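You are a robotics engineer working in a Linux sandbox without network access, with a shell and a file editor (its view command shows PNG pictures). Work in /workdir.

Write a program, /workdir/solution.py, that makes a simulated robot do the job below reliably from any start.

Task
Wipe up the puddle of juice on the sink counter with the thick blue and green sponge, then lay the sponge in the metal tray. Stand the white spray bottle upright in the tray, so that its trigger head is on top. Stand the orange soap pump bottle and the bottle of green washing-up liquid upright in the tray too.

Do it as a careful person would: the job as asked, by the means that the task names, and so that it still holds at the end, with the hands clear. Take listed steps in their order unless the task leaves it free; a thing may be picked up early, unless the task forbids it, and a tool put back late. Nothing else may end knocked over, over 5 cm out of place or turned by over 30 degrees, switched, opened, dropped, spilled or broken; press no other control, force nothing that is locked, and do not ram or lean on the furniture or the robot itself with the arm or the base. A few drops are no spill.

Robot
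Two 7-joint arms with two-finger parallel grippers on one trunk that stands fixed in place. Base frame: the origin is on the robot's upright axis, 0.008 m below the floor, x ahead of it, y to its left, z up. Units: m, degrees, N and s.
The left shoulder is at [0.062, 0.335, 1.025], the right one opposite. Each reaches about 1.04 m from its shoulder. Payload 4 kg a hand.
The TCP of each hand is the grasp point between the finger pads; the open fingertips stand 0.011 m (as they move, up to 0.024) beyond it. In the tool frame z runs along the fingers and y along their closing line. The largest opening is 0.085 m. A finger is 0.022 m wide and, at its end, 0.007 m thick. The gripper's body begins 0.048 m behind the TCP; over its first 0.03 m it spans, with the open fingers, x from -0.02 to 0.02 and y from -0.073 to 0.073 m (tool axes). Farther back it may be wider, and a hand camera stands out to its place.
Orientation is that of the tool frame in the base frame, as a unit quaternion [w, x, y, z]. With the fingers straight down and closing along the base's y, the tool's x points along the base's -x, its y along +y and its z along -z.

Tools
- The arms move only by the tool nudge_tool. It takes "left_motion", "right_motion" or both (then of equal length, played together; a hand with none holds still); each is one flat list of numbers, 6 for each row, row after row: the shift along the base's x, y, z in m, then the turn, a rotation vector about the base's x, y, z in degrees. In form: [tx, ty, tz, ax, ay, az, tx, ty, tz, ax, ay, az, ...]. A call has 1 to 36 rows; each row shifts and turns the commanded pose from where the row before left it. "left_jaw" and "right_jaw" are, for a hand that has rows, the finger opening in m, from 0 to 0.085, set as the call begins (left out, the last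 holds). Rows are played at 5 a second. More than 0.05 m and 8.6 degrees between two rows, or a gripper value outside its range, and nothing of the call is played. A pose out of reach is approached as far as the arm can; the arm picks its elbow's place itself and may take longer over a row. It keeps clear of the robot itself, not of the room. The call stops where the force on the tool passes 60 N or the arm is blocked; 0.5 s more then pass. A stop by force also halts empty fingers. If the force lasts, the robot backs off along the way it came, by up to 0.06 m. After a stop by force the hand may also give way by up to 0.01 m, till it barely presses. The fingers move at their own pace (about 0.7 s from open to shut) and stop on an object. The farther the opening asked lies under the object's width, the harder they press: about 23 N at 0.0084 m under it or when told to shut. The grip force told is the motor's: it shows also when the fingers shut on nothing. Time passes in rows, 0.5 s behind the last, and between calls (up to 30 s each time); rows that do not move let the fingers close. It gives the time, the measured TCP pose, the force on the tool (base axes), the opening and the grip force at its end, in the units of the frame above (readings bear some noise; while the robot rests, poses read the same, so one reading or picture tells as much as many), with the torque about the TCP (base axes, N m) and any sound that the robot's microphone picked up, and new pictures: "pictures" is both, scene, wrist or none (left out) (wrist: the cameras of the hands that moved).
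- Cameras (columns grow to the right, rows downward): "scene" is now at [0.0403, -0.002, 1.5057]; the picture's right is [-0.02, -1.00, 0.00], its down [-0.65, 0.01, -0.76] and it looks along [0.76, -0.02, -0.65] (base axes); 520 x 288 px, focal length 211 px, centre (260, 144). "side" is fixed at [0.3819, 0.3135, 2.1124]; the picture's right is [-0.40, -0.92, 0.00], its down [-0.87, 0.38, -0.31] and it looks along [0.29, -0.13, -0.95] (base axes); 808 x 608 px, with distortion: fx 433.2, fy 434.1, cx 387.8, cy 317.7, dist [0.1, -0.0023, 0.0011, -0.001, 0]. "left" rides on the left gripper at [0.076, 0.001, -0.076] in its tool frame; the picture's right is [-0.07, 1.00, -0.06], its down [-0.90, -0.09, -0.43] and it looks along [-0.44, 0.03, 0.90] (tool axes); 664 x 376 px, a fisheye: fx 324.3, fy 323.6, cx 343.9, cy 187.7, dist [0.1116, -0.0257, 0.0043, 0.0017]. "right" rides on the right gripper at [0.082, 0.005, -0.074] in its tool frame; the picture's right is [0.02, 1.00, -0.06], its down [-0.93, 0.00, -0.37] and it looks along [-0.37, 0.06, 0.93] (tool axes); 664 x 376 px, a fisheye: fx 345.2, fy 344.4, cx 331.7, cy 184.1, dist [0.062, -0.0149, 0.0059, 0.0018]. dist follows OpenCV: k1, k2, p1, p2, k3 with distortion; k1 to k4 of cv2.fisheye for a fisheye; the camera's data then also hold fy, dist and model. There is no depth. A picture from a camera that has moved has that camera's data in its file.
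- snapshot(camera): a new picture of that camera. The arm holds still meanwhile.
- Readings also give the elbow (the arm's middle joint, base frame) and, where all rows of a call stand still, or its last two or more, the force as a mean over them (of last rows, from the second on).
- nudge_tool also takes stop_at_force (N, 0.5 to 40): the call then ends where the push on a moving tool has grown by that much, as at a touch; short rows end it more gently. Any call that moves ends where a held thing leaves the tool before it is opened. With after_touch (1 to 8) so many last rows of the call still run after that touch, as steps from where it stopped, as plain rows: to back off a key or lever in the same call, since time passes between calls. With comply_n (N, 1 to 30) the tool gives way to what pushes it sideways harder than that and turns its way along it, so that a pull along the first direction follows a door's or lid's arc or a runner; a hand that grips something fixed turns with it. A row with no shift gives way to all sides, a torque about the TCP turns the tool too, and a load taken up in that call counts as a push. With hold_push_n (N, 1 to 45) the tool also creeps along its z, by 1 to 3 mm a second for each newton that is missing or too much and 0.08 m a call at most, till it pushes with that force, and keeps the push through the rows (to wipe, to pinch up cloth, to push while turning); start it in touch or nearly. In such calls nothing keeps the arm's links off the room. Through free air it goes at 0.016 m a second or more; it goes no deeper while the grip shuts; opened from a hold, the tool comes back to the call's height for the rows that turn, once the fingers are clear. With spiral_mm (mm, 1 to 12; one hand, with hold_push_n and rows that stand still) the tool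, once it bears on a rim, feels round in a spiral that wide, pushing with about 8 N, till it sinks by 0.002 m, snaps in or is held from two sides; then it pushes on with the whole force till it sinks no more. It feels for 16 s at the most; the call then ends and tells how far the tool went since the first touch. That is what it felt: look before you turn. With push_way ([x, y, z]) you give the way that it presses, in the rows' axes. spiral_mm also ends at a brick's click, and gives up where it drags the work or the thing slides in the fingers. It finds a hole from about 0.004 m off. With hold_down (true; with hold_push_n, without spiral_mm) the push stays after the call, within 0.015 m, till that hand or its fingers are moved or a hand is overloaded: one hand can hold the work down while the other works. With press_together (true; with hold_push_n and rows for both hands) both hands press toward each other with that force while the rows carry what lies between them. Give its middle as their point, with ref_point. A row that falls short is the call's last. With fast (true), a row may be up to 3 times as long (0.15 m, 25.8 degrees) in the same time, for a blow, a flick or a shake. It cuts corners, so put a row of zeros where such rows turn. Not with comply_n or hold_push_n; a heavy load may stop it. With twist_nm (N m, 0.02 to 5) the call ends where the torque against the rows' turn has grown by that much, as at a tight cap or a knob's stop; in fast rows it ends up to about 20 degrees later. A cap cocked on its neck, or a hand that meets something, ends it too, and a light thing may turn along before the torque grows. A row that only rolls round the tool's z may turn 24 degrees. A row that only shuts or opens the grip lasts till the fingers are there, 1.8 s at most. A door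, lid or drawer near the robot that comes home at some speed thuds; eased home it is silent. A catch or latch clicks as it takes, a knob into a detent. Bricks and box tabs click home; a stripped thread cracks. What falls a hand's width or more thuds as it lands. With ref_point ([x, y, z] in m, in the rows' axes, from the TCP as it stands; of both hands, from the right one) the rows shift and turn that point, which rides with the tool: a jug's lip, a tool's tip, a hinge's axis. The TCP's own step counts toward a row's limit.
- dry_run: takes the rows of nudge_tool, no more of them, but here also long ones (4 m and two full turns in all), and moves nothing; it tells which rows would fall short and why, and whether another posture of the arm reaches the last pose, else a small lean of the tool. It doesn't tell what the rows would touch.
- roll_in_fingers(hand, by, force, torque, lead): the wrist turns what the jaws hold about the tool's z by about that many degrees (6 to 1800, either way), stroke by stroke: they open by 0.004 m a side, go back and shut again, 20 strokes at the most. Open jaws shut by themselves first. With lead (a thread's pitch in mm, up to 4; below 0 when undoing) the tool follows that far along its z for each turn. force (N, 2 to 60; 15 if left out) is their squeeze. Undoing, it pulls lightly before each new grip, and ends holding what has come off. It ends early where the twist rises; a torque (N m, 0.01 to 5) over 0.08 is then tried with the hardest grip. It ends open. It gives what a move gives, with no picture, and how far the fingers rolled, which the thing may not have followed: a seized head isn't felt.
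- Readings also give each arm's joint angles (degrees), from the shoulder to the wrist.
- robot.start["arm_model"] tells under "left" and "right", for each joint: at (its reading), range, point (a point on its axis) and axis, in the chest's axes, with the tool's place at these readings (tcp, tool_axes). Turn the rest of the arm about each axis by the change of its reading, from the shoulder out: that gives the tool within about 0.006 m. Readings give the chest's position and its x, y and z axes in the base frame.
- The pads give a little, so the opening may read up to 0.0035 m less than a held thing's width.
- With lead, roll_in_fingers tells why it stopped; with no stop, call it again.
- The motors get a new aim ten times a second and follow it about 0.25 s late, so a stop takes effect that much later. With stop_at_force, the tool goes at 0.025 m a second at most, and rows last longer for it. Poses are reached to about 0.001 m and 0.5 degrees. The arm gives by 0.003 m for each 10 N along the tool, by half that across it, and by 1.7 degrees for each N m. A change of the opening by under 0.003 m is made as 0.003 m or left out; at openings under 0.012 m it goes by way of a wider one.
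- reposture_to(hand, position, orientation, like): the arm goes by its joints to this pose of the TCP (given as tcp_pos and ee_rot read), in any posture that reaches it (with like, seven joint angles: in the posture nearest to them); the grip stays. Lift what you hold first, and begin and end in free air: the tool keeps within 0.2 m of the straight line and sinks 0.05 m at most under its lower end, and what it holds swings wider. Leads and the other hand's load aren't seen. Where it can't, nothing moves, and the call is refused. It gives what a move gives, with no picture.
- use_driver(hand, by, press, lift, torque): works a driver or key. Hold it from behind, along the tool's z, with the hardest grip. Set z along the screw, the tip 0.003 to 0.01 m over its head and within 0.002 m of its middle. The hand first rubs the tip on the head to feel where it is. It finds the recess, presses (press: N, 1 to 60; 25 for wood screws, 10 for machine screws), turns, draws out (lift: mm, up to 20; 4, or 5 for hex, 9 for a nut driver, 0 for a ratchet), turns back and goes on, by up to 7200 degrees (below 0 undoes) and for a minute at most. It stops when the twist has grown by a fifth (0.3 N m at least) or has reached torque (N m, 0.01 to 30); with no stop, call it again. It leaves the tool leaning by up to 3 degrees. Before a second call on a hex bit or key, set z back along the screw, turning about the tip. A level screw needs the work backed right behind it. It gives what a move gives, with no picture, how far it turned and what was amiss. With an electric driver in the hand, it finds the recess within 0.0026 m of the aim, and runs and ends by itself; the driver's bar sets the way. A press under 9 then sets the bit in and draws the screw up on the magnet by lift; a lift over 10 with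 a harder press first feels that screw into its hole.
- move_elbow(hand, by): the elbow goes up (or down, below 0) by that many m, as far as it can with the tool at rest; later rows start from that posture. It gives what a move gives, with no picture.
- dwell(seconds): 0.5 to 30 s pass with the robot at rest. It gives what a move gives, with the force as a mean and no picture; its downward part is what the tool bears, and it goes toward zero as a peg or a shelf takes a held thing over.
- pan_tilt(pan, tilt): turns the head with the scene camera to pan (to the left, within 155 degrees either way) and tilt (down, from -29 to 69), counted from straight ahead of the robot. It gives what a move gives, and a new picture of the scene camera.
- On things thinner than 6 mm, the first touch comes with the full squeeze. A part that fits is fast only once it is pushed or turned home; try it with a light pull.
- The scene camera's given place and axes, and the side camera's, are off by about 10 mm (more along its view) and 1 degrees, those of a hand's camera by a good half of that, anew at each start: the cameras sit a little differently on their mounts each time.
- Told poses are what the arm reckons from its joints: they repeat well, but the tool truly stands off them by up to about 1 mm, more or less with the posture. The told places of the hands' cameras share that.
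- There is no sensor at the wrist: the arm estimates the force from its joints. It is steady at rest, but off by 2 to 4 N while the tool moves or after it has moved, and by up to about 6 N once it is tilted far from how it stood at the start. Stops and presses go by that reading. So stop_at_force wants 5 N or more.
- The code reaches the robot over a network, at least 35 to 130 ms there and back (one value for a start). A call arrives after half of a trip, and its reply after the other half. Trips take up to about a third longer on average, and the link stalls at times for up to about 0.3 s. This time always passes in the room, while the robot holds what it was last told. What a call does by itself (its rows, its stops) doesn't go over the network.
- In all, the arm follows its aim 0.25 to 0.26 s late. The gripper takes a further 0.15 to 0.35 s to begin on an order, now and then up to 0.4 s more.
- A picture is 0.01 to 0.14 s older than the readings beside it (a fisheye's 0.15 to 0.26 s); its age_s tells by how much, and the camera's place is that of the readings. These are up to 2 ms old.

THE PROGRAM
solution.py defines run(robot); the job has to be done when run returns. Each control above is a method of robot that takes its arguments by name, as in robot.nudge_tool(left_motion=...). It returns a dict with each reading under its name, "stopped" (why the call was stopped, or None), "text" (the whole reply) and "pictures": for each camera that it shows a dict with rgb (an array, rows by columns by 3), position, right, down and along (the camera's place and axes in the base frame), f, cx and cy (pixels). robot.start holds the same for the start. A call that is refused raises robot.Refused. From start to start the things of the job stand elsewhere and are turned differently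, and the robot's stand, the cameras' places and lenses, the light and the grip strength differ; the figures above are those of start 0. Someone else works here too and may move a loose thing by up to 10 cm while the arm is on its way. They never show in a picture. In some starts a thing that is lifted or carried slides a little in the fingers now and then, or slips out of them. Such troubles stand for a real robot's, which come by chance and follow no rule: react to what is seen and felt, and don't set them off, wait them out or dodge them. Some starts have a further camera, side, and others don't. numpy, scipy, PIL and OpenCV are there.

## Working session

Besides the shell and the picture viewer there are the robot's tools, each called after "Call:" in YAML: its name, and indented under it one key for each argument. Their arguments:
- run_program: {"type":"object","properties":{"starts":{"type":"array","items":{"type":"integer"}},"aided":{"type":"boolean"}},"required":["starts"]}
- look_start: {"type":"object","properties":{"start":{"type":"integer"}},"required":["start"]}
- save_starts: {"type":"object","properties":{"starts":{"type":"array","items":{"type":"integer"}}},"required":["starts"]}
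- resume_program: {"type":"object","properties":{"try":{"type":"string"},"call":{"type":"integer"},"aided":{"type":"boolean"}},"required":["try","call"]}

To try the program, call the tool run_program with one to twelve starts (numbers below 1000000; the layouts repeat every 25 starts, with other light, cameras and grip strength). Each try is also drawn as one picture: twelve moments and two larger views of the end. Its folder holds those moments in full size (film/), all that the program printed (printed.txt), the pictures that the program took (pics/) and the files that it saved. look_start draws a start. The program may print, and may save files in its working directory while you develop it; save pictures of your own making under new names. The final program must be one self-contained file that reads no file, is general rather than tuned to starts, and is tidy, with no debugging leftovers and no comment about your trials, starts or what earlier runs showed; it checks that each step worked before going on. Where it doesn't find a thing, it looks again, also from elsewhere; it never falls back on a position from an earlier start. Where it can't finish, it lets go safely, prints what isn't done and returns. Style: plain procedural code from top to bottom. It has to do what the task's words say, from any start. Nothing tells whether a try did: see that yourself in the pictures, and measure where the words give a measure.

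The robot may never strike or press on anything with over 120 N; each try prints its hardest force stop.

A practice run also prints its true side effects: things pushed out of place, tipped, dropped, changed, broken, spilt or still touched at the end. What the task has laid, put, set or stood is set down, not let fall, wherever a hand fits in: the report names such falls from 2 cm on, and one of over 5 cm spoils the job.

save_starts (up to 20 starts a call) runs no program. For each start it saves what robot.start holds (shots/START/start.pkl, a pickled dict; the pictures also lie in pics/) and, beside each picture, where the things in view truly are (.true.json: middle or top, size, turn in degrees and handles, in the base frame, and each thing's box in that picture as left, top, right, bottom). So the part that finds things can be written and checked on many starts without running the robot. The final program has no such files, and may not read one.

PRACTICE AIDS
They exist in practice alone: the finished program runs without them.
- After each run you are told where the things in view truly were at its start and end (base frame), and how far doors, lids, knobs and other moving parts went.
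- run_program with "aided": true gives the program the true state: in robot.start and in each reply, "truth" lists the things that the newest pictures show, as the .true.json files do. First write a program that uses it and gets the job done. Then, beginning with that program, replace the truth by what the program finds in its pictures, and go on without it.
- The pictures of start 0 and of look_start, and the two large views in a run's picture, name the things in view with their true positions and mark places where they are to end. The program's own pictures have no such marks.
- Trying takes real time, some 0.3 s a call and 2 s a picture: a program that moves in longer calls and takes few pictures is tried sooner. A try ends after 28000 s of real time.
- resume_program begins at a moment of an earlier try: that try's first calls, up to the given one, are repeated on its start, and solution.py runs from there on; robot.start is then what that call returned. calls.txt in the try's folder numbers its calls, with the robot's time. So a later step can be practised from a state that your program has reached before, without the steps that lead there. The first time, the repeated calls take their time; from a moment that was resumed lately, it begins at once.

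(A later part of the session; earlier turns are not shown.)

```bash
cd /workdir && ls && wc -l src/*.py && cat build.sh && cat src/10_geometry.py src/15_shapes.py src/20_robot.py src/30_camera.py
```

```text
_all.py
brief.sh
build.sh
cal.pkl
camlib.py
debug_tail.py
dev.py
drop_tail.py
exp_head.py
fn.sh
kin.py
lk.py
mont.py
par.sh
pics
rect.py
runs
shots
solution.py
src
src_v1
start0
t1.py
t10.py
t11.py
t12.py
t13.py
t14.py
t15.py
t16.py
t17.py
t2.py
t20.py
t21.py
t22.py
t23.py
t24.py
t25.py
t26.py
t27.py
t3.py
t4.py
t5.py
t6.py
t7.py
t8.py
t9.py
v
worlds.pkl
  135 src/10_geometry.py
   80 src/15_shapes.py
   55 src/20_robot.py
  186 src/30_camera.py
   43 src/35_counter.py
  205 src/40_things.py
   65 src/45_puddle.py
  143 src/50_room.py
  173 src/55_plan.py
  132 src/60_act.py
  227 src/70_job.py
 1444 total
cd /workdir; cat src/[0-9]*.py > solution.py; [ "$1" = final ] || cat debug_tail.py >> solution.py; python3 -c "import solution" && wc -l solution.py
"""Wipes up the puddle with the sponge and puts the sponge and three bottles into the tray.

The things are found by fitting simple solid models to the colours in the pictures. Every
move is planned against those models, and every step is checked by sight or touch.
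Poses are 4 x 4 matrices in the base frame; lengths are in metres, angles in degrees.
"""
from types import SimpleNamespace

import cv2
import numpy as np
from scipy import ndimage
from scipy.spatial import cKDTree
from scipy.spatial.transform import Rotation

HANDS = ("left", "right")
SIDE = {"left": 1, "right": -1}
OTHER = {"left": "right", "right": "left"}
SPONGE, TRAY, TOWEL = "sponge", "tray", "paper towel"
SPRAY, SOAP, LIQUID = "spray bottle", "soap bottle", "washing-up liquid"
BOTTLES = (SPRAY, SOAP, LIQUID)
UP = np.array([0.0, 0.0, 1.0])
OPEN = 0.085                    # widest opening of the fingers
RIM, TRAY_FLOOR = 0.025, 0.004  # heights of the tray above the counter
LIFT = 0.046                    # height above the counter at which things are carried
SPONGE_SQUEEZE = 0.044          # opening with which the soft sponge is held
HOVER = 0.1                     # distance from which the hand looks at a thing before it closes in
ROOM = 0.05                     # clearance beyond which more is of no use
HOPELESS = 25                   # cost from which on a plan is given up
ATTEMPTS = 9                    # how often a thing is tried at the most
TRAY_CORNERS = ((1, 1), (1, -1), (-1, 1), (-1, -1))


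# ---------------------------------------------------------------- geometry

def pose(position=(0, 0, 0), axes=np.eye(3)):
    """One pose or a stack of poses from positions and rotation matrices."""
    position, axes = np.asarray(position, float), np.asarray(axes, float)
    result = np.zeros(np.broadcast_shapes(position.shape[:-1], axes.shape[:-2]) + (4, 4))
    result[..., :3, :3], result[..., :3, 3], result[..., 3, 3] = axes, position, 1
    return result


def turn(vector):
    return Rotation.from_rotvec(vector, degrees=True).as_matrix()


def turn_about_z(angle):
    return turn(np.multiply.outer(angle, UP))


def turn_between(first, second):
    """The rotation vector that turns the first pose into the second."""
    return Rotation.from_matrix(second[:3, :3] @ first[:3, :3].T).as_rotvec(degrees=True)


def transform(poses, points):
    return np.asarray(points) @ np.swapaxes(poses[..., :3, :3], -1, -2) + poses[..., None, :3, 3]


def shifted(poses, shift):
    return pose(poses[..., :3, 3] + shift, poses[..., :3, :3])


def blend(first, second, shares):
    """Poses on the straight way from one pose to another."""
    shares = np.asarray(shares, float)[:, None]
    return pose(first[:3, 3] + shares * (second[:3, 3] - first[:3, 3]),
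                turn(shares * turn_between(first, second)) @ first[:3, :3])


def steps(path, shift=0.04, spin=8):
    """Poses along a path, no more than this shift and turn apart."""
    result = [[path[0]]]
    for first, second in zip(path, path[1:]):
        count = int(np.ceil(max(length((second - first)[:3, 3]) / shift, length(turn_between(first, second)) / spin)))
        if count:
            result.append(blend(first, second, np.arange(1, count + 1) / count))
    return np.concatenate(result)


def backed(poses, distance):
    """Tool poses drawn back along the fingers."""
    return poses @ pose(-distance * UP)


def heading_of(vector):
    return np.degrees(np.arctan2(vector[..., 1], vector[..., 0]))


def direction(heading):
    return turn_about_z(heading)[..., 0]


def wrap(angle):
    return (angle + 180) % 360 - 180


def length(vectors):
    return np.linalg.norm(vectors, axis=-1)


def tilt_of(thing_pose):
    return np.degrees(np.arccos(np.clip(thing_pose[2, 2], -1, 1)))


def tool_axes(heading, pitch):
    """Fingers along a heading and pitched down, closing level, with the camera on top."""
    level = np.array([[0, 0, 1], [0, -1, 0], [1, 0, 0]], float)
    return turn_about_z(heading) @ turn(np.multiply.outer(pitch, [0, 1, 0])) @ level


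def grid(*axes):
    return np.stack(np.meshgrid(*axes, indexing="ij"), -1).reshape(-1, len(axes)).astype(float)


def climb(score, start, strides, rounds):
    """Pattern search for a maximum; the strides are halved in each round."""
    best = np.array(start, float)
    top = score(best)
    for halvings in range(rounds):
        for _ in range(12):
            before = best
            for move in np.diag(strides) / 2 ** halvings:
                for trial in (best + move, best - move):
                    value = score(trial)
                    if value > top:
                        best, top = trial, value
                        break
            if best is before:
                break
            value = score(2 * best - before)
            if value > top:
                best, top = 2 * best - before, value
    return best, top


# ---------------------------------------------------------------- shapes of the things
# A shape is a list of convex parts (colour, corner points). Its origin is the middle of its
# foot, z points to its top and x lies along its broad side.

def ovals(*rings):
    """Points of a solid with oval sections, each given as height, half width and half depth."""
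    around = direction(np.arange(0, 360, 22.5))
    return np.concatenate([around * (wide, deep, 0) + UP * height for height, wide, deep in rings])


def cylinder(low, high, radius):
    return ovals((low, radius, radius), (high, radius, radius))


def slab(half_depth, *outline):
    return np.array([(x, y, z) for x, z in outline for y in (-half_depth, half_depth)])


def block(half_length, half_width, low, high, rounding):
    around = direction(np.arange(15, 360, 30))
    outline = np.sign(around) * (half_length - rounding, half_width - rounding, 0) + around * rounding
    return np.r_[outline + UP * low, outline + UP * high]


def tray_shape(size):
    return [("clear", block(size / 2, size * 0.361, 0, 0.02, 0.005)),
            ("grey", block(size / 2, size * 0.361, RIM - 0.001, RIM, 0.005))]


SHAPES = {
    TRAY: tray_shape(0.36),
    TOWEL: [("white", cylinder(0.02, 0.28, 0.046)),
            ("white", slab(0.008, (0, 0.28), (0.075, 0.28), (0.16, 0.125), (0.03, 0.1))),
            ("white", slab(0.008, (0.16, 0.125), (0.215, 0.02), (0.205, 0.005), (0.03, 0.1))),
            ("clear", cylinder(0, 0.02, 0.08)),
            ("clear", cylinder(0.28, 0.312, 0.012))],
    SPONGE: [("foam", block(0.045, 0.03, 0, 0.023, 0.005)),
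             ("green", block(0.045, 0.03, 0.024, 0.032, 0.005))],
    SPRAY: [("label", ovals((0, 0.048, 0.026), (0.008, 0.0515, 0.029), (0.1, 0.052, 0.029))),
            ("white", ovals((0.1, 0.052, 0.029), (0.115, 0.049, 0.028), (0.13, 0.042, 0.025),
                            (0.183, 0.0138, 0.0138))),
            ("white", cylinder(0.183, 0.208, 0.0135)),
            ("teal", cylinder(0.208, 0.227, 0.016)),
            ("teal", cylinder(0.227, 0.24, 0.0105)),
            ("teal", slab(0.0075, (0.031, 0.244), (0.039, 0.246), (0.045, 0.222), (0.038, 0.222))),
            ("teal", slab(0.0075, (0.045, 0.222), (0.038, 0.222), (0.036, 0.203), (0.042, 0.203))),
            ("teal", slab(0.008, (0.045, 0.252), (0.058, 0.252), (0.058, 0.268), (0.045, 0.268))),
            ("white", slab(0.012, (0.045, 0.248), (0.045, 0.27), (-0.022, 0.268), (-0.032, 0.258),
                           (-0.02, 0.238), (0.015, 0.24))),
            ("white", slab(0.012, (-0.032, 0.258), (-0.04, 0.233), (-0.035, 0.227), (-0.02, 0.238)))],
    SOAP: [("orange", ovals((0, 0.026, 0.017), (0.008, 0.0305, 0.0205), (0.058, 0.033, 0.0225),
                            (0.102, 0.0245, 0.018), (0.12, 0.013, 0.013))),
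           ("orange", cylinder(0.12, 0.138, 0.013)),
           ("clear", cylinder(0.138, 0.162, 0.004)),
           ("orange", cylinder(0.162, 0.172, 0.012)),
           ("orange", slab(0.0035, (0, 0.164), (0.038, 0.164), (0.038, 0.171), (0, 0.171)) @ turn_about_z(127))],
    LIQUID: [("glossy green", ovals((0, 0.04, 0.023), (0.01, 0.042, 0.0248), (0.099, 0.042, 0.0248))),
             ("green", ovals((0.099, 0.042, 0.0248))),
             ("clear", ovals((0.099, 0.044, 0.0265), (0.12, 0.044, 0.0265), (0.135, 0.04, 0.024),
                             (0.176, 0.0135, 0.0135))),
             ("cap", cylinder(0.176, 0.203, 0.015))],
}


def corners(shape):
    return np.concatenate([points for _, points in shape])


def filled(shape, spacing=0.013):
    """Points that fill a shape."""
    shares = np.linspace(0, 1, 15)[:, None, None, None]
    points = np.concatenate([(part + shares * (part[:, None] - part)).reshape(-1, 3) for _, part in shape])
    return points[np.unique(np.round(points / spacing) @ [1, 1e3, 1e6], return_index=True)[1]]


BULK = {name: filled(shape) for name, shape in SHAPES.items() if name != TRAY}
BOXES = {name: np.array([(part.min(0), part.max(0)) for _, part in shape]) for name, shape in SHAPES.items()}

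WEIGHT = {SPONGE: 0.3, SPRAY: 8.0, SOAP: 2.7, LIQUID: 3.5}  # newtons

# ---------------------------------------------------------------- the robot's body

def tool_pose(reading, hand):
    w, x, y, z = reading[hand + "_ee_rot"]
    return pose(reading[hand + "_tcp_pos"], Rotation.from_quat([x, y, z, w]).as_matrix())


def joint_angles(reading, hand):
    return np.array(reading[hand + "_joint angles"])


def arm_from_model(start, hand):
    model, chest = start["arm_model"][hand], np.array(start["chest position"])
    arm = SimpleNamespace(at=np.array(model["at"]), limits=np.array(model["range"]),
                          points=chest + model["point"], axes=np.array(model["axis"]),
                          tool=pose(chest + model["tcp"], np.transpose(model["tool_axes"])))
    tool, points, axes = forward(arm, np.zeros(7))
    arm.shoulder = np.array([*points[0, :2], points[1, 2]])
    arm.upper, arm.fore, arm.hand = np.diff([*points[1::2, 2], tool[2, 3]])
    arm.signs = np.sign(axes.sum(1))
    return arm


def forward(arm, joints):
    """The tool pose, and a point and the axis of each joint."""
    chain, points, axes = np.eye(4), [], []
    for point, axis, spin in zip(arm.points, arm.axes, turn(arm.axes * (joints - arm.at)[:, None])):
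        points.append(chain[:3, :3] @ point + chain[:3, 3])
        axes.append(chain[:3, :3] @ axis)
        chain = chain @ pose(point - spin @ point, spin)
    return chain @ arm.tool, np.array(points), np.array(axes)


def fingertip(opening):
    """How far the fingertips stand beyond the TCP; the fingers swing on links."""
    return 0.057 * np.sqrt(1 - (opening / 0.114 - 0.094) ** 2) - 0.0323


def hand_boxes(opening):
    """The hand as boxes (lowest and highest corner) in the tool frame; the pads come first."""
    half, tip = opening / 2, fingertip(opening)
    finger = [[(-0.011, half, tip - 0.0375), (0.011, half + 0.0075, tip)],
              [(-0.008, half, tip - 0.04), (0.008, half + 0.014, tip - 0.01)],
              [(-0.0195, half, tip - 0.055), (0.0195, half + 0.014, tip - 0.038)],
              [(-0.014, half + 0.01, -0.08), (0.014, half + 0.032, tip - 0.044)]]
    boxes = [np.sort(np.array(box) * (1, side, 1), 0) for box in finger for side in (1, -1)]
    boxes += [[(-0.02, -0.05, -0.08), (0.02, 0.05, -0.048)],
              [(-0.02, -0.07, -0.11), (0.02, 0.07, -0.056)],
              [(-0.038, -0.043, -0.15), (0.038, 0.043, -0.072)],
              [(0.03, -0.025, -0.115), (0.105, 0.025, -0.062)],
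              [(0.03, -0.05, -0.175), (0.085, 0.05, -0.135)],
              [(-0.044, -0.044, -0.35), (0.044, 0.044, -0.14)]]
    return np.array(boxes)


# ---------------------------------------------------------------- cameras

def project(view, points):
    """Pixel positions of base-frame points."""
    x, y, z = np.moveaxis((points - view.pose[:3, 3]) @ view.pose[:3, :3], -1, 0)
    radius = np.hypot(x, y) + 1e-9
    scale = np.interp(np.arctan2(radius, z), view.angles, view.radii) / radius
    return np.stack([x * scale, y * scale], -1) * view.focal + view.centre


def sample(image, pixels):
    """Image values at pixel positions, zero outside the picture."""
    flat = np.float32(pixels).reshape(-1, 2)
    rows = np.pad(flat, ((0, -len(flat) % 512), (0, 0))).reshape(-1, 512, 2)
    values = cv2.remap(image, rows, None, cv2.INTER_LINEAR).reshape((-1,) + image.shape[2:])
    return values[:len(flat)].reshape(pixels.shape[:-1] + image.shape[2:])


def fill_hull(image, pixels, value):
    cv2.fillConvexPoly(image, cv2.convexHull(np.int32(np.round(pixels * 16))), value, cv2.LINE_8, 4)


def make_view(world, camera, picture, reading):
    """A picture together with its lens, its place and the robot's state."""
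    angles = np.linspace(0, 1.5, 300)
    if picture.get("model") == "fisheye":
        radii = angles * np.polyval([*picture["dist"][::-1], 1], angles ** 2)
    else:
        radii = np.tan(angles)
    told = pose(picture["position"], np.c_[picture["right"], picture["down"], picture["along"]])
    return SimpleNamespace(camera=camera, rgb=np.asarray(picture["rgb"], np.uint8), reading=reading,
                           told=told, pose=told @ world.mounts[camera], angles=angles, radii=radii,
                           focal=np.array([picture["f"], picture.get("fy", picture["f"])]),
                           centre=np.array([picture["cx"], picture["cy"]]) - 0.5)


def robot_mask(world, view):
    """True where the robot's own arms hide the room."""
    mask = np.zeros(view.rgb.shape[:2], np.uint8)
    ball = grid(*[(-1, 0, 1)] * 3)
    ball = 0.058 * ball / np.maximum(length(ball), 1)[:, None]
    for hand in HANDS:
        boxes = hand_boxes(view.reading[hand + "_width"])[:8 if hand == view.camera else None]
        solids = [transform(tool_pose(view.reading, hand), grid(*box.T)) for box in boxes]
        joints = forward(world.arms[hand], joint_angles(view.reading, hand))[1]
        for first, second in zip(joints[[0, 1, 3]], joints[[1, 3, 5]]):
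            stops = np.linspace(first, second, 6)
            solids += [np.r_[ball + a, ball + b] for a, b in zip(stops, stops[1:])]
        for solid in solids:
            solid = solid[(solid - view.pose[:3, 3]) @ view.pose[:3, 2] > 0.01]
            if len(solid):
                fill_hull(mask, project(view, solid), 1)
    return cv2.dilate(mask, np.ones((7, 7), np.uint8)) > 0


def locate_camera_by_fingers(views):
    """The shift of a hand camera, in its own axes, that lays the pads' edges onto the pictures."""
    first = views[0]
    (_, inner, back), (top, outer, tip) = hand_boxes(first.reading[first.camera + "_width"])[0]
    edges = [[(top, outer, back), (top, outer, tip)], [(top, outer, tip), (top, inner, tip)],
             [(top, inner, back), (top, inner, tip)], [(top, inner, tip), (-top, inner, tip)],
             [(-top, inner, tip), (-top, inner, back)]]
    points = np.array([np.linspace(a, b, 14)[1:-1] * (1, side, 1) for a, b in edges for side in (1, -1)])
    points = transform(tool_pose(first.reading, first.camera), points)
    images = [np.log(cv2.GaussianBlur(np.float32(view.rgb), (0, 0), 1) + 20) for view in views]

    def contrast(shifts):
        pixels = project(first, points - (np.atleast_2d(shifts) @ first.pose[:3, :3].T)[:, None, None])
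        across = np.gradient(pixels, axis=-2)[..., ::-1] * (1, -1)
        across *= 1.5 / length(across)[..., None]
        pixels, across = pixels.reshape(len(pixels), -1, 2), across.reshape(len(pixels), -1, 2)
        steps = [length(sample(image, pixels + across) - sample(image, pixels - across)) for image in images]
        inside = pixels[..., 1] < first.rgb.shape[0] - 3
        return (np.sqrt(np.mean(steps, 0)) * inside).sum(1) / (inside.sum(1) + 10)

    shifts = grid(*[np.arange(-0.012, 0.0121, 0.001)] * 2, np.arange(-0.018, 0.0181, 0.002))
    start = shifts[np.argmax(contrast(shifts))]
    return climb(lambda shift: contrast(shift)[0], start, [0.0005, 0.0005, 0.001], 3)[0]


def ramp(values, zero, one):
    return np.clip((values - zero) / (one - zero), 0, 1)


def chroma(view):
    """The logarithms of red over green and of blue over green."""
    logs = np.log(cv2.GaussianBlur(np.float32(view.rgb), (0, 0), 0.7) + 8)
    return logs[..., ::2] - logs[..., 1:2]


def colour_cast(views):
    """The chroma that grey things have in these pictures."""
    values = np.concatenate([chroma(view)[(view.rgb.min(2) > 70) & (view.rgb.max(2) < 250)] for view in views])
    cast = np.zeros(2, np.float32)
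    for reach in (0.16, 0.12, 0.08, 0.08):
        near = length(values - cast) < reach
        if near.any():
            cast = np.median(values[near], 0)
    return cast


def classify(world, view):
    """Gives the view its map, from 0 to 1, of each colour."""
    red, blue = np.moveaxis(chroma(view) - world.casts[view.camera], -1, 0)
    view.hidden = robot_mask(world, view) | (view.rgb.max(2) < 8)
    bright = cv2.GaussianBlur(np.float32(view.rgb.max(2)), (0, 0), 0.7)
    slope = blue / np.maximum(-red, 0.01)
    grey = ramp(np.hypot(red, blue), 0.2, 0.08)
    white = grey * ramp(bright, 60, 190)
    teal = ramp(-red, 0.15, 0.45) * ramp(abs(slope), 0.45, 0.25)
    view.colours = {
        "grey": grey, "white": white, "teal": teal,
        "label": np.maximum(white, ramp(-red, 0.03, 0.12) * ramp(slope, 0.45, 0.25)),
        "warm": ramp(red, 0.03, 0.13) * ramp(red - blue, 0.15, 0.35),
        "orange": ramp(red, 0.28, 0.55) * ramp(bright, 60, 130),
        "green": ramp(-red - 0.38 * blue, 0.1, 0.3) * ramp(-blue, 0.02, 0.16) * ramp(-slope, 0.2, 0.4),
        "blue": ramp(blue - red, 0.1, 0.28) * ramp(slope, 0.3, 0.5) * ramp(-red, 0, 0.06),
        "yellow": ramp(-blue, 0.12, 0.3) * ramp(red, 0, 0.06) * ramp(red, 0.38, 0.3)}
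    view.colours["foam"] = 0.6 * view.colours["blue"]
    view.colours["glossy green"] = 0.35 + 0.5 * view.colours["green"]
    view.colours["cap"] = 0.2 + grey * (0.5 + 0.3 * ramp(bright / (cv2.blur(bright, (45, 45)) + 1), 1.05, 1.4))
    view.colours["clear"] = np.full_like(grey, 0.5)
    return view


def align_on_tiles(world, views):
    """Finds the counter's height, and the cameras' small turns, at which all pictures show
    the same pattern of tiles."""
    area = grid(np.arange(-0.1, 1.3, 0.006), np.arange(-1.1, 1.1, 0.006))
    layers = []
    for view in views:
        yellow, blue = view.colours["yellow"], view.colours["blue"]
        layers.append(np.dstack([yellow - blue, yellow + blue]) * ~view.hidden[..., None])

    def disagreement(images, poses, points):
        seen = np.array([sample(image, project(SimpleNamespace(**dict(vars(view), pose=place)), points))
                         for view, image, place in zip(views, images, poses)])
        sign, weight = seen[..., 0] / (seen[..., 1] + 0.01), ramp(seen[..., 1], 0.5, 0.7)
        mean = (sign * weight).sum(0) / (weight.sum(0) + 1e-6)
        return (sign - mean) * weight, mean, weight

    def mounts(values):
        result = {"scene": pose(0.008 * values[6:9], turn(0.7 * values[9:12]))}
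        for hand, spin in zip(HANDS, (values[:3], values[3:6])):
            view = next(view for view in views if view.camera == hand)
            fingers = (np.linalg.inv(view.told) @ tool_pose(view.reading, hand))[:3, 3]
            result[hand] = pose(fingers, turn(0.4 * spin)) @ pose(-fingers) @ world.mounts[hand]
        return result

    def at_height(points, height):
        return np.c_[points, np.full(len(points), height)]

    def misses(values):
        trial = mounts(values)
        poses = [view.told @ trial[view.camera] for view in views]
        return disagreement(images, poses, at_height(borders, height + 0.03 * values[12]))[0].ravel()

    images = [cv2.GaussianBlur(layer, (0, 0), view.focal[0] / 90) for view, layer in zip(views, layers)]
    poses = [view.pose for view in views]
    height = min(np.arange(0.78, 1.06, 0.01),
                 key=lambda z: np.sum(disagreement(images, poses, at_height(area[::5], z))[0] ** 2))
    _, mean, weight = disagreement(images, poses, at_height(area, height))
    borders = area[(abs(mean) < 0.85) & (weight.sum(0) > 1.9)]
    values = np.zeros(13)
    for spread in (0.6, 0.4, 0.3, 0.2, 0.2, 0.2, 0.2):
        errors = misses(values)
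        slopes = np.array([(misses(values + step) - misses(values - step)) / 0.4 for step in 0.2 * np.eye(13)])
        weighted = slopes / (1 + (errors / spread) ** 2)
        values -= np.linalg.solve(weighted @ slopes.T + 0.5 * np.eye(13), weighted @ errors + 0.5 * values)
    world.mounts, world.height = mounts(values), height + 0.03 * values[12]


def calibrate(world, views):
    """Finds each camera's colour cast and its seat on its mount, and the counter's height."""
    for camera in world.mounts:
        own = [view for view in views if view.camera == camera]
        world.casts[camera] = colour_cast(own)
        if camera in HANDS:
            world.mounts[camera] = pose(locate_camera_by_fingers(own))
    for view in views:
        view.pose = view.told @ world.mounts[view.camera]
        classify(world, view)
    align_on_tiles(world, views)
    for view in views:
        view.pose = view.told @ world.mounts[view.camera]
```

```bash
cd /workdir && cat src/35_counter.py src/40_things.py src/45_puddle.py
```

```text
# ---------------------------------------------------------------- the counter

def mosaic(views, colour, points):
    """The mean share of a colour at these points, and how many pictures show each point."""
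    total = count = 0
    for view in views:
        layers = np.float32(np.dstack([view.colours[colour], np.ones(view.hidden.shape)]) * ~view.hidden[..., None])
        values = sample(layers, project(view, points))
        total, count = total + values[..., 0], count + values[..., 1]
    return total / (count + 1e-6), count


def find_counter(world, views):
    """Finds the direction toward the wall, and how far along it the tiles begin and end.
    The floor may be yellow and the wall blue, so each colour tells only one edge."""
    points = grid(np.arange(-0.1, 1.5, 0.004), np.arange(-1.1, 1.1, 0.004), [world.height])
    points[:, :2] += np.random.default_rng(0).uniform(-0.002, 0.002, (len(points), 2))
    bins, tiles = np.arange(-1, 2, 0.004), {}
    for colour in ("blue", "yellow"):
        share, count = mosaic(views, colour, points)
        tiles[colour] = points[(share > 0.6) & (count > 1.5)]

    def edges(colour, heading):
        profile = np.histogram(tiles[colour] @ direction(heading), bins)[0].astype(float)
        return ndimage.gaussian_filter1d(profile, 2, order=1)

    heading = max(np.arange(-75, 75, 0.5), key=lambda angle: np.sum(edges("blue", angle) ** 2)
                  + np.sum(edges("blue", angle + 90) ** 2))
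    heading = min((angle for angle in (heading - 90, heading, heading + 90) if abs(angle) < 90),
                  key=lambda angle: np.std(tiles["blue"] @ direction(angle)))
    world.wallward = direction(heading)
    near, far = np.percentile(tiles["blue"] @ world.wallward, 5), np.percentile(tiles["yellow"] @ world.wallward, 97)
    world.front = bins[np.argmax(edges("blue", heading) * (abs(bins[1:] - near) < 0.12))]
    world.back = bins[np.argmin(edges("yellow", heading) * (abs(bins[1:] - far) < 0.15))]


def counter_spots(world, spacing, overhang=0.0):
    """A grid of points on the counter, in rows along the wall."""
    xs = np.arange(world.front - overhang, world.back, spacing)
    spots = grid(xs, np.arange(-1.1, 1.1, spacing), [world.height]) @ turn_about_z(heading_of(world.wallward)).T
    return spots.reshape(len(xs), -1, 3)


# ---------------------------------------------------------------- finding the things

# The likeness from which on a thing counts as seen; they are looked for in this order.
LIKE = {SOAP: 0.45, SPRAY: 0.42, SPONGE: 0.6, LIQUID: 0.45, TRAY: 0.4, TOWEL: 0.3}


def paint(view, shape, place):
    """The window of the picture around a shape, the number of the part that shows in each of
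    its pixels, and the pixels that a centimetre spans there. None if it is out of sight."""
    points = transform(place, corners(shape))
    pixels, distances = project(view, points), length(points - view.pose[:3, 3])
    span = int(np.clip(0.01 * view.focal[0] / distances.mean(), 2, 12))
    low = np.maximum(pixels.min(0).astype(int) - span - 2, 0)
    high = np.minimum(pixels.max(0).astype(int) + span + 3, view.hidden.shape[::-1])
    if (high <= low).any():
        return None
    parts = np.zeros((high - low)[::-1], np.uint8)
    ends = np.cumsum([0] + [len(points) for _, points in shape])
    depths = np.add.reduceat(distances, ends[:-1]) / np.diff(ends) + [colour == "clear" for colour, _ in shape]
    for index in np.argsort(-depths):
        fill_hull(parts, pixels[ends[index]:ends[index + 1]] - low, int(index) + 1)
    return np.s_[low[1]:high[1], low[0]:high[0]], parts, span


def in_sight(world, view, names):
    """True where neither the robot nor one of these things is in the way."""
    shown = ~view.hidden
    for name in names:
        painted = paint(view, world.shapes[name], world.things[name])
        if painted:
            shown[painted[0]] &= cv2.dilate(painted[1], np.ones((3, 3), np.uint8)) == 0
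    return shown


def evidence(world, name, view, place=None):
    """For each colour of a thing, how much each pixel speaks for (+1) or against (-1) it.
    Pixels say nothing where the robot or a nearer thing is in the way."""
    limit = np.inf if place is None or name == TRAY else length((place - view.pose)[:2, 3]) + 0.02
    shown = in_sight(world, view, [other for other, at in world.things.items()
                                   if other not in (name, TRAY) and length((at - view.pose)[:2, 3]) < limit])
    return view, {colour: np.float32((2 * view.colours[colour] - 1) * shown) for colour, _ in world.shapes[name]}, shown


def agreement(evidences, shape, place):
    """The sum of the evidence over the pixels that a shape would cover."""
    total = 0
    for view, gains, _ in evidences:
        painted = paint(view, shape, place)
        for number, (colour, _) in enumerate(shape if painted else [], 1):
            total += gains[colour][painted[0]][painted[1] == number].sum()
    return total


def likeness(evidences, shape, place):
    """Near 1 where the pictures show the shape's colours inside its outline and not around it."""
    colours = np.array(["clear"] + [colour.split()[-1] for colour, _ in shape])
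    sums = {colour: np.zeros(4) for colour in colours if colour not in ("clear", "cap", "foam")}
    for view, gains, shown in evidences:
        painted = paint(view, shape, place)
        if painted:
            window, parts, span = painted
            for colour in sums:
                inside = (colours == colour)[parts]
                around = cv2.dilate(np.uint8(inside), np.ones((2 * span + 1,) * 2, np.uint8)) > parts
                inside, around = inside & shown[window], around & shown[window]
                values = view.colours[colour][window]
                sums[colour] += np.r_[values[inside].sum(), inside.sum(), values[around].sum(), around.sum()] / span ** 2
    return np.mean([inner / (area + 2) - 0.7 * outer / (ring + 2) for inner, area, outer, ring in sums.values()])


def sightings(evidences, shape, place):
    """In how many of the pictures a shape would show; a part of it counts as a part."""
    points = transform(place, corners(shape))
    return sum(sample(np.float32(shown), project(view, points)).mean() for view, _, shown in evidences)


def resting_poses(world, name, upset):
    """The ways in which a thing can rest on the counter at the origin, before any turn about z."""
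    spins = [(0, 0, 0)]
    if upset and name not in (TRAY, TOWEL):
        spins += [(90, 0, 0), (180 if name == SPONGE else -90, 0, 0)]
    shape = world.shapes[name]
    return [pose((*-(axes @ shape[0][1].mean(0))[:2], -(corners(shape) @ axes[2]).min()), axes) for axes in turn(spins)]


def rough_places(world, name, views, spots, rest):
    """The few spots and turns at which sample points of the shape best meet their colours."""
    turns = np.arange(0, 180 if name == TRAY else 360, 20)
    scores = np.zeros((len(turns), len(spots)))
    for view in views:
        gains = evidence(world, name, view)[1]
        for colour, points in world.shapes[name]:
            middle = points.mean(0)
            probes = [(middle, 1)]
            if name == TRAY:
                probes = [(middle + scale * (point - middle), weight) for point in points[1:12:3]
                          for scale, weight in ((0.4, 1), (0.85, 1), (1.2, -1))]
            for probe, weight in probes if colour != "clear" else []:
                offsets = turn_about_z(turns) @ transform(rest, [probe])[0]
                scores += weight * sample(gains[colour], project(view, spots + offsets[:, None]))
    found = []
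    for _ in range(8):
        row, column = np.unravel_index(np.argmax(scores), scores.shape)
        found.append([*spots[column, :2], turns[row]])
        scores[:, length(spots - spots[column]) < 0.05] = -np.inf
    return found


def find(world, name, views, around=None, upset=False):
    """The resting pose of a thing that fits the pictures best, and its likeness."""
    spots = counter_spots(world, 0.012, 0.04).reshape(-1, 3)
    if around is not None:
        spots = spots[length((spots - around)[:, :2]) < (0.35 if upset else 0.16)]
    shape, candidates = world.shapes[name], []

    def placed(values, rest):
        spot = np.array([*values[:2], world.height])
        raised = name != TRAY and TRAY in world.things and depth_in_tray(world, spot) > 0
        return pose(spot + raised * TRAY_FLOOR * UP, turn_about_z(values[2])) @ rest

    def settle(values, rest, strides, rounds):
        seen = [evidence(world, name, view, placed(values, rest)) for view in views]
        values, score = climb(lambda trial: agreement(seen, shape, placed(trial, rest)), values, strides, rounds)
        place = placed(values, rest)
        return SimpleNamespace(values=values, rest=rest, score=score,
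                               likeness=likeness(seen, shape, place) * ramp(sightings(seen, shape, place), 0, 0.5 * len(views)))

    for rest in resting_poses(world, name, upset):
        candidates += [settle(values, rest, (0.01, 0.01, 20), 1) for values in rough_places(world, name, views, spots, rest)]
    best = max(candidates, key=lambda fit: fit.likeness)
    best = max((settle(best.values + (0, 0, spin), best.rest, (0.006, 0.006, 20), 2) for spin in (0, 90, 180, 270)),
               key=lambda fit: fit.score)
    best = settle(best.values, best.rest, (0.002, 0.002, 4), 3)
    return placed(best.values, best.rest), best.likeness


def depth_in_tray(world, points):
    """How far points lie inside the tray's rim, seen from above."""
    local = (points - world.things[TRAY][:3, 3]) @ world.things[TRAY][:3, :2]
    return (corners(world.shapes[TRAY]).max(0)[:2] - abs(local)).min(-1)


def fit_tray_size(world, views):
    """Refines the tray's pose together with its size."""
    place = world.things[TRAY]
    seen = [evidence(world, TRAY, view) for view in views]

    def moved(values):
        return place @ pose((*values[:2], 0), turn_about_z(values[2]))

    best, _ = climb(lambda values: agreement(seen, tray_shape(values[3]), moved(values)),
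                    (0, 0, 0, 0.36), (0.004, 0.004, 2, 0.01), 4)
    world.things[TRAY], world.shapes[TRAY] = moved(best), tray_shape(best[3])


def search(world, name, views, around=None):
    """Looks for a thing, standing or else lying, and notes its pose. Tells whether it was found."""
    place, quality = find(world, name, views, around)
    if quality < LIKE[name] + 0.15:
        place, quality = find(world, name, views, around, upset=True)
    if quality < LIKE[name]:
        return False
    new, world.things[name] = name not in world.things, place
    if new and name == TRAY:
        fit_tray_size(world, views)
    return True


def relocate(world, name, views):
    """Follows a thing that was seen before. Tells whether these pictures show it."""
    place, shape = world.things[name], world.shapes[name]
    views = [view for view in views if name != TRAY or view.pose[2, 3] > world.height + 0.45]
    seen = [evidence(world, name, view, place) for view in views]
    if sightings(seen, shape, place) < 0.6:
        return False

    def moved(values):
        return pose(place[:3, 3] + (*values[:2], 0), turn_about_z(values[2]) @ place[:3, :3])

    best, _ = climb(lambda values: agreement(seen, shape, moved(values)), (0, 0, 0), (0.004, 0.004, 6), 4)
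    if length(best[:2]) > 0.015 or likeness(seen, shape, moved(best)) < LIKE[name]:
        return search(world, name, views, place[:3, 3])
    world.things[name] = moved(best)
    return True


def locate_in_hand(world, hold, views):
    """The pose of the held thing, which may have slid or swung between the fingers, and its likeness."""
    tool, shape = tool_pose(world.reading, hold.hand), world.shapes[hold.name]
    scales = np.array([0.006, 0.002, 0.006, 4, 8, 2])

    def moved(values):
        x, y, z, swing, spin, lean = values * scales
        return tool @ pose((x, y, z), turn((lean, swing, 0))) @ np.linalg.inv(hold.grip) @ pose(axes=turn_about_z(spin))

    seen = [evidence(world, hold.name, view, moved(np.zeros(6))) for view in views]

    def score(values):
        total = sum(agreement([one], shape, moved(values)) * length((one[0].pose - tool)[:3, 3]) for one in seen)
        return total - abs(total) * 0.004 * abs(values).sum()

    best, _ = climb(score, np.zeros(6), np.ones(6), 4)
    return moved(best), likeness(seen, shape, moved(best))


# ---------------------------------------------------------------- finding the puddle

def bare_counter(world, views, points):
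    """A top view of a 2 mm grid on the counter, without the robot and the things. Juice absorbs
    green light, so it gives the slopes of green and of green over red, and the bends of green."""
    derivatives = weights = 0
    for view in views:
        shown = in_sight(world, view, world.things)
        shown &= cv2.blur(view.colours["warm"] + view.colours["blue"], (5, 5)) > 0.5
        pixels = project(view, points)
        weight = cv2.erode(np.float32(sample(np.float32(shown), pixels) > 0.99), np.ones((9, 9), np.uint8))
        weight *= (view.focal[0] / 300 / length(points - view.pose[:3, 3])) ** 2
        red, green, _ = np.moveaxis(np.log(sample(np.float32(view.rgb), pixels) + 20), -1, 0)
        layers = [(green, (1, 0)), (green, (0, 1)), (green - red, (1, 0)), (green - red, (0, 1)),
                  (green, (2, 0)), (green, (1, 1)), (green, (0, 2))]
        derivatives = derivatives + weight * [ndimage.gaussian_filter(layer, 1.4, order) for layer, order in layers]
        weights = weights + weight
    return np.split(derivatives / (weights + 1e-9), [2, 4])


def redness(world, views, outline):
    """For the visible points inside an outline, how much redder they are than the tile around."""
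    middle = outline.mean(0)
    scales = np.r_[np.sqrt(np.linspace(0.02, 0.9, 12)), 1.4, 1.5, 1.6]
    points = middle + scales[:, None, None] * (outline - middle)
    total = weights = 0
    for view in views:
        pixels = project(view, points)
        shown = cv2.erode(np.float32(in_sight(world, view, world.things)), np.ones((5, 5), np.uint8))
        shown = (sample(shown, pixels) > 0.99) & (sample(view.colours["warm"], pixels) > 0.5)
        red = sample(chroma(view), pixels)[..., 0]
        if shown[12:].sum() > 20:
            weight = shown[:12] * view.focal[0] / length(middle - view.pose[:3, 3])
            total, weights = total + weight * (red[:12] - np.median(red[12:][shown[12:]])), weights + weight
    return np.extract(weights, total / np.maximum(weights, 1))


def find_puddle(world, views, least):
    """The oval on the tiles along which a sharp, dark rim is most distinct, and the juice's tint.
    None if it is less distinct than asked."""
    points = counter_spots(world, 0.002)
    slopes, tints, bends = (part / (ndimage.uniform_filter(np.linalg.norm(part, axis=0), 15) + 0.002)
                            for part in bare_counter(world, views, points))
    normals = direction(np.arange(0, 360, 10))[:, :2]

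    def along(factors, layers):
        return np.float32(np.clip(np.tensordot(factors, layers, 1), -1, 1))

    rims = [along([x * x, 2 * x * y, y * y], bends) + along([x, y], tints)
            + np.roll(along([x, y], slopes), (-round(1.5 * x), -round(1.5 * y)), (0, 1)) / 2 for x, y in normals]
    outline, best = None, least
    for radius, heading in grid(np.arange(13, 27, 1.5), np.arange(0, 180, 30)):
        oval = turn_about_z(heading)[:2, :2] * (radius * 1.15, radius / 1.15)
        offsets = np.int32(np.round(normals @ oval / length(normals @ oval)[:, None] @ oval.T))
        arcs = np.array([np.roll(rim, -offset, (0, 1)) for rim, offset in zip(rims, offsets)])
        arcs = arcs.reshape((9, -1) + arcs.shape[1:]).mean(1) / 2.5
        scores = (arcs.mean(0) - 0.5 * arcs.std(0)) * np.sqrt(radius / 20)
        if scores.max() > best:
            middle = np.unravel_index(np.argmax(scores), scores.shape)
            outline, best = points[tuple(np.clip(middle + offsets, 0, np.array(scores.shape) - 1).T)], scores.max()
    if outline is None:
        return None
    return SimpleNamespace(outline=outline, tint=np.median(np.r_[redness(world, views, outline), 0]), wiped=False, gone=False, q=best)
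```

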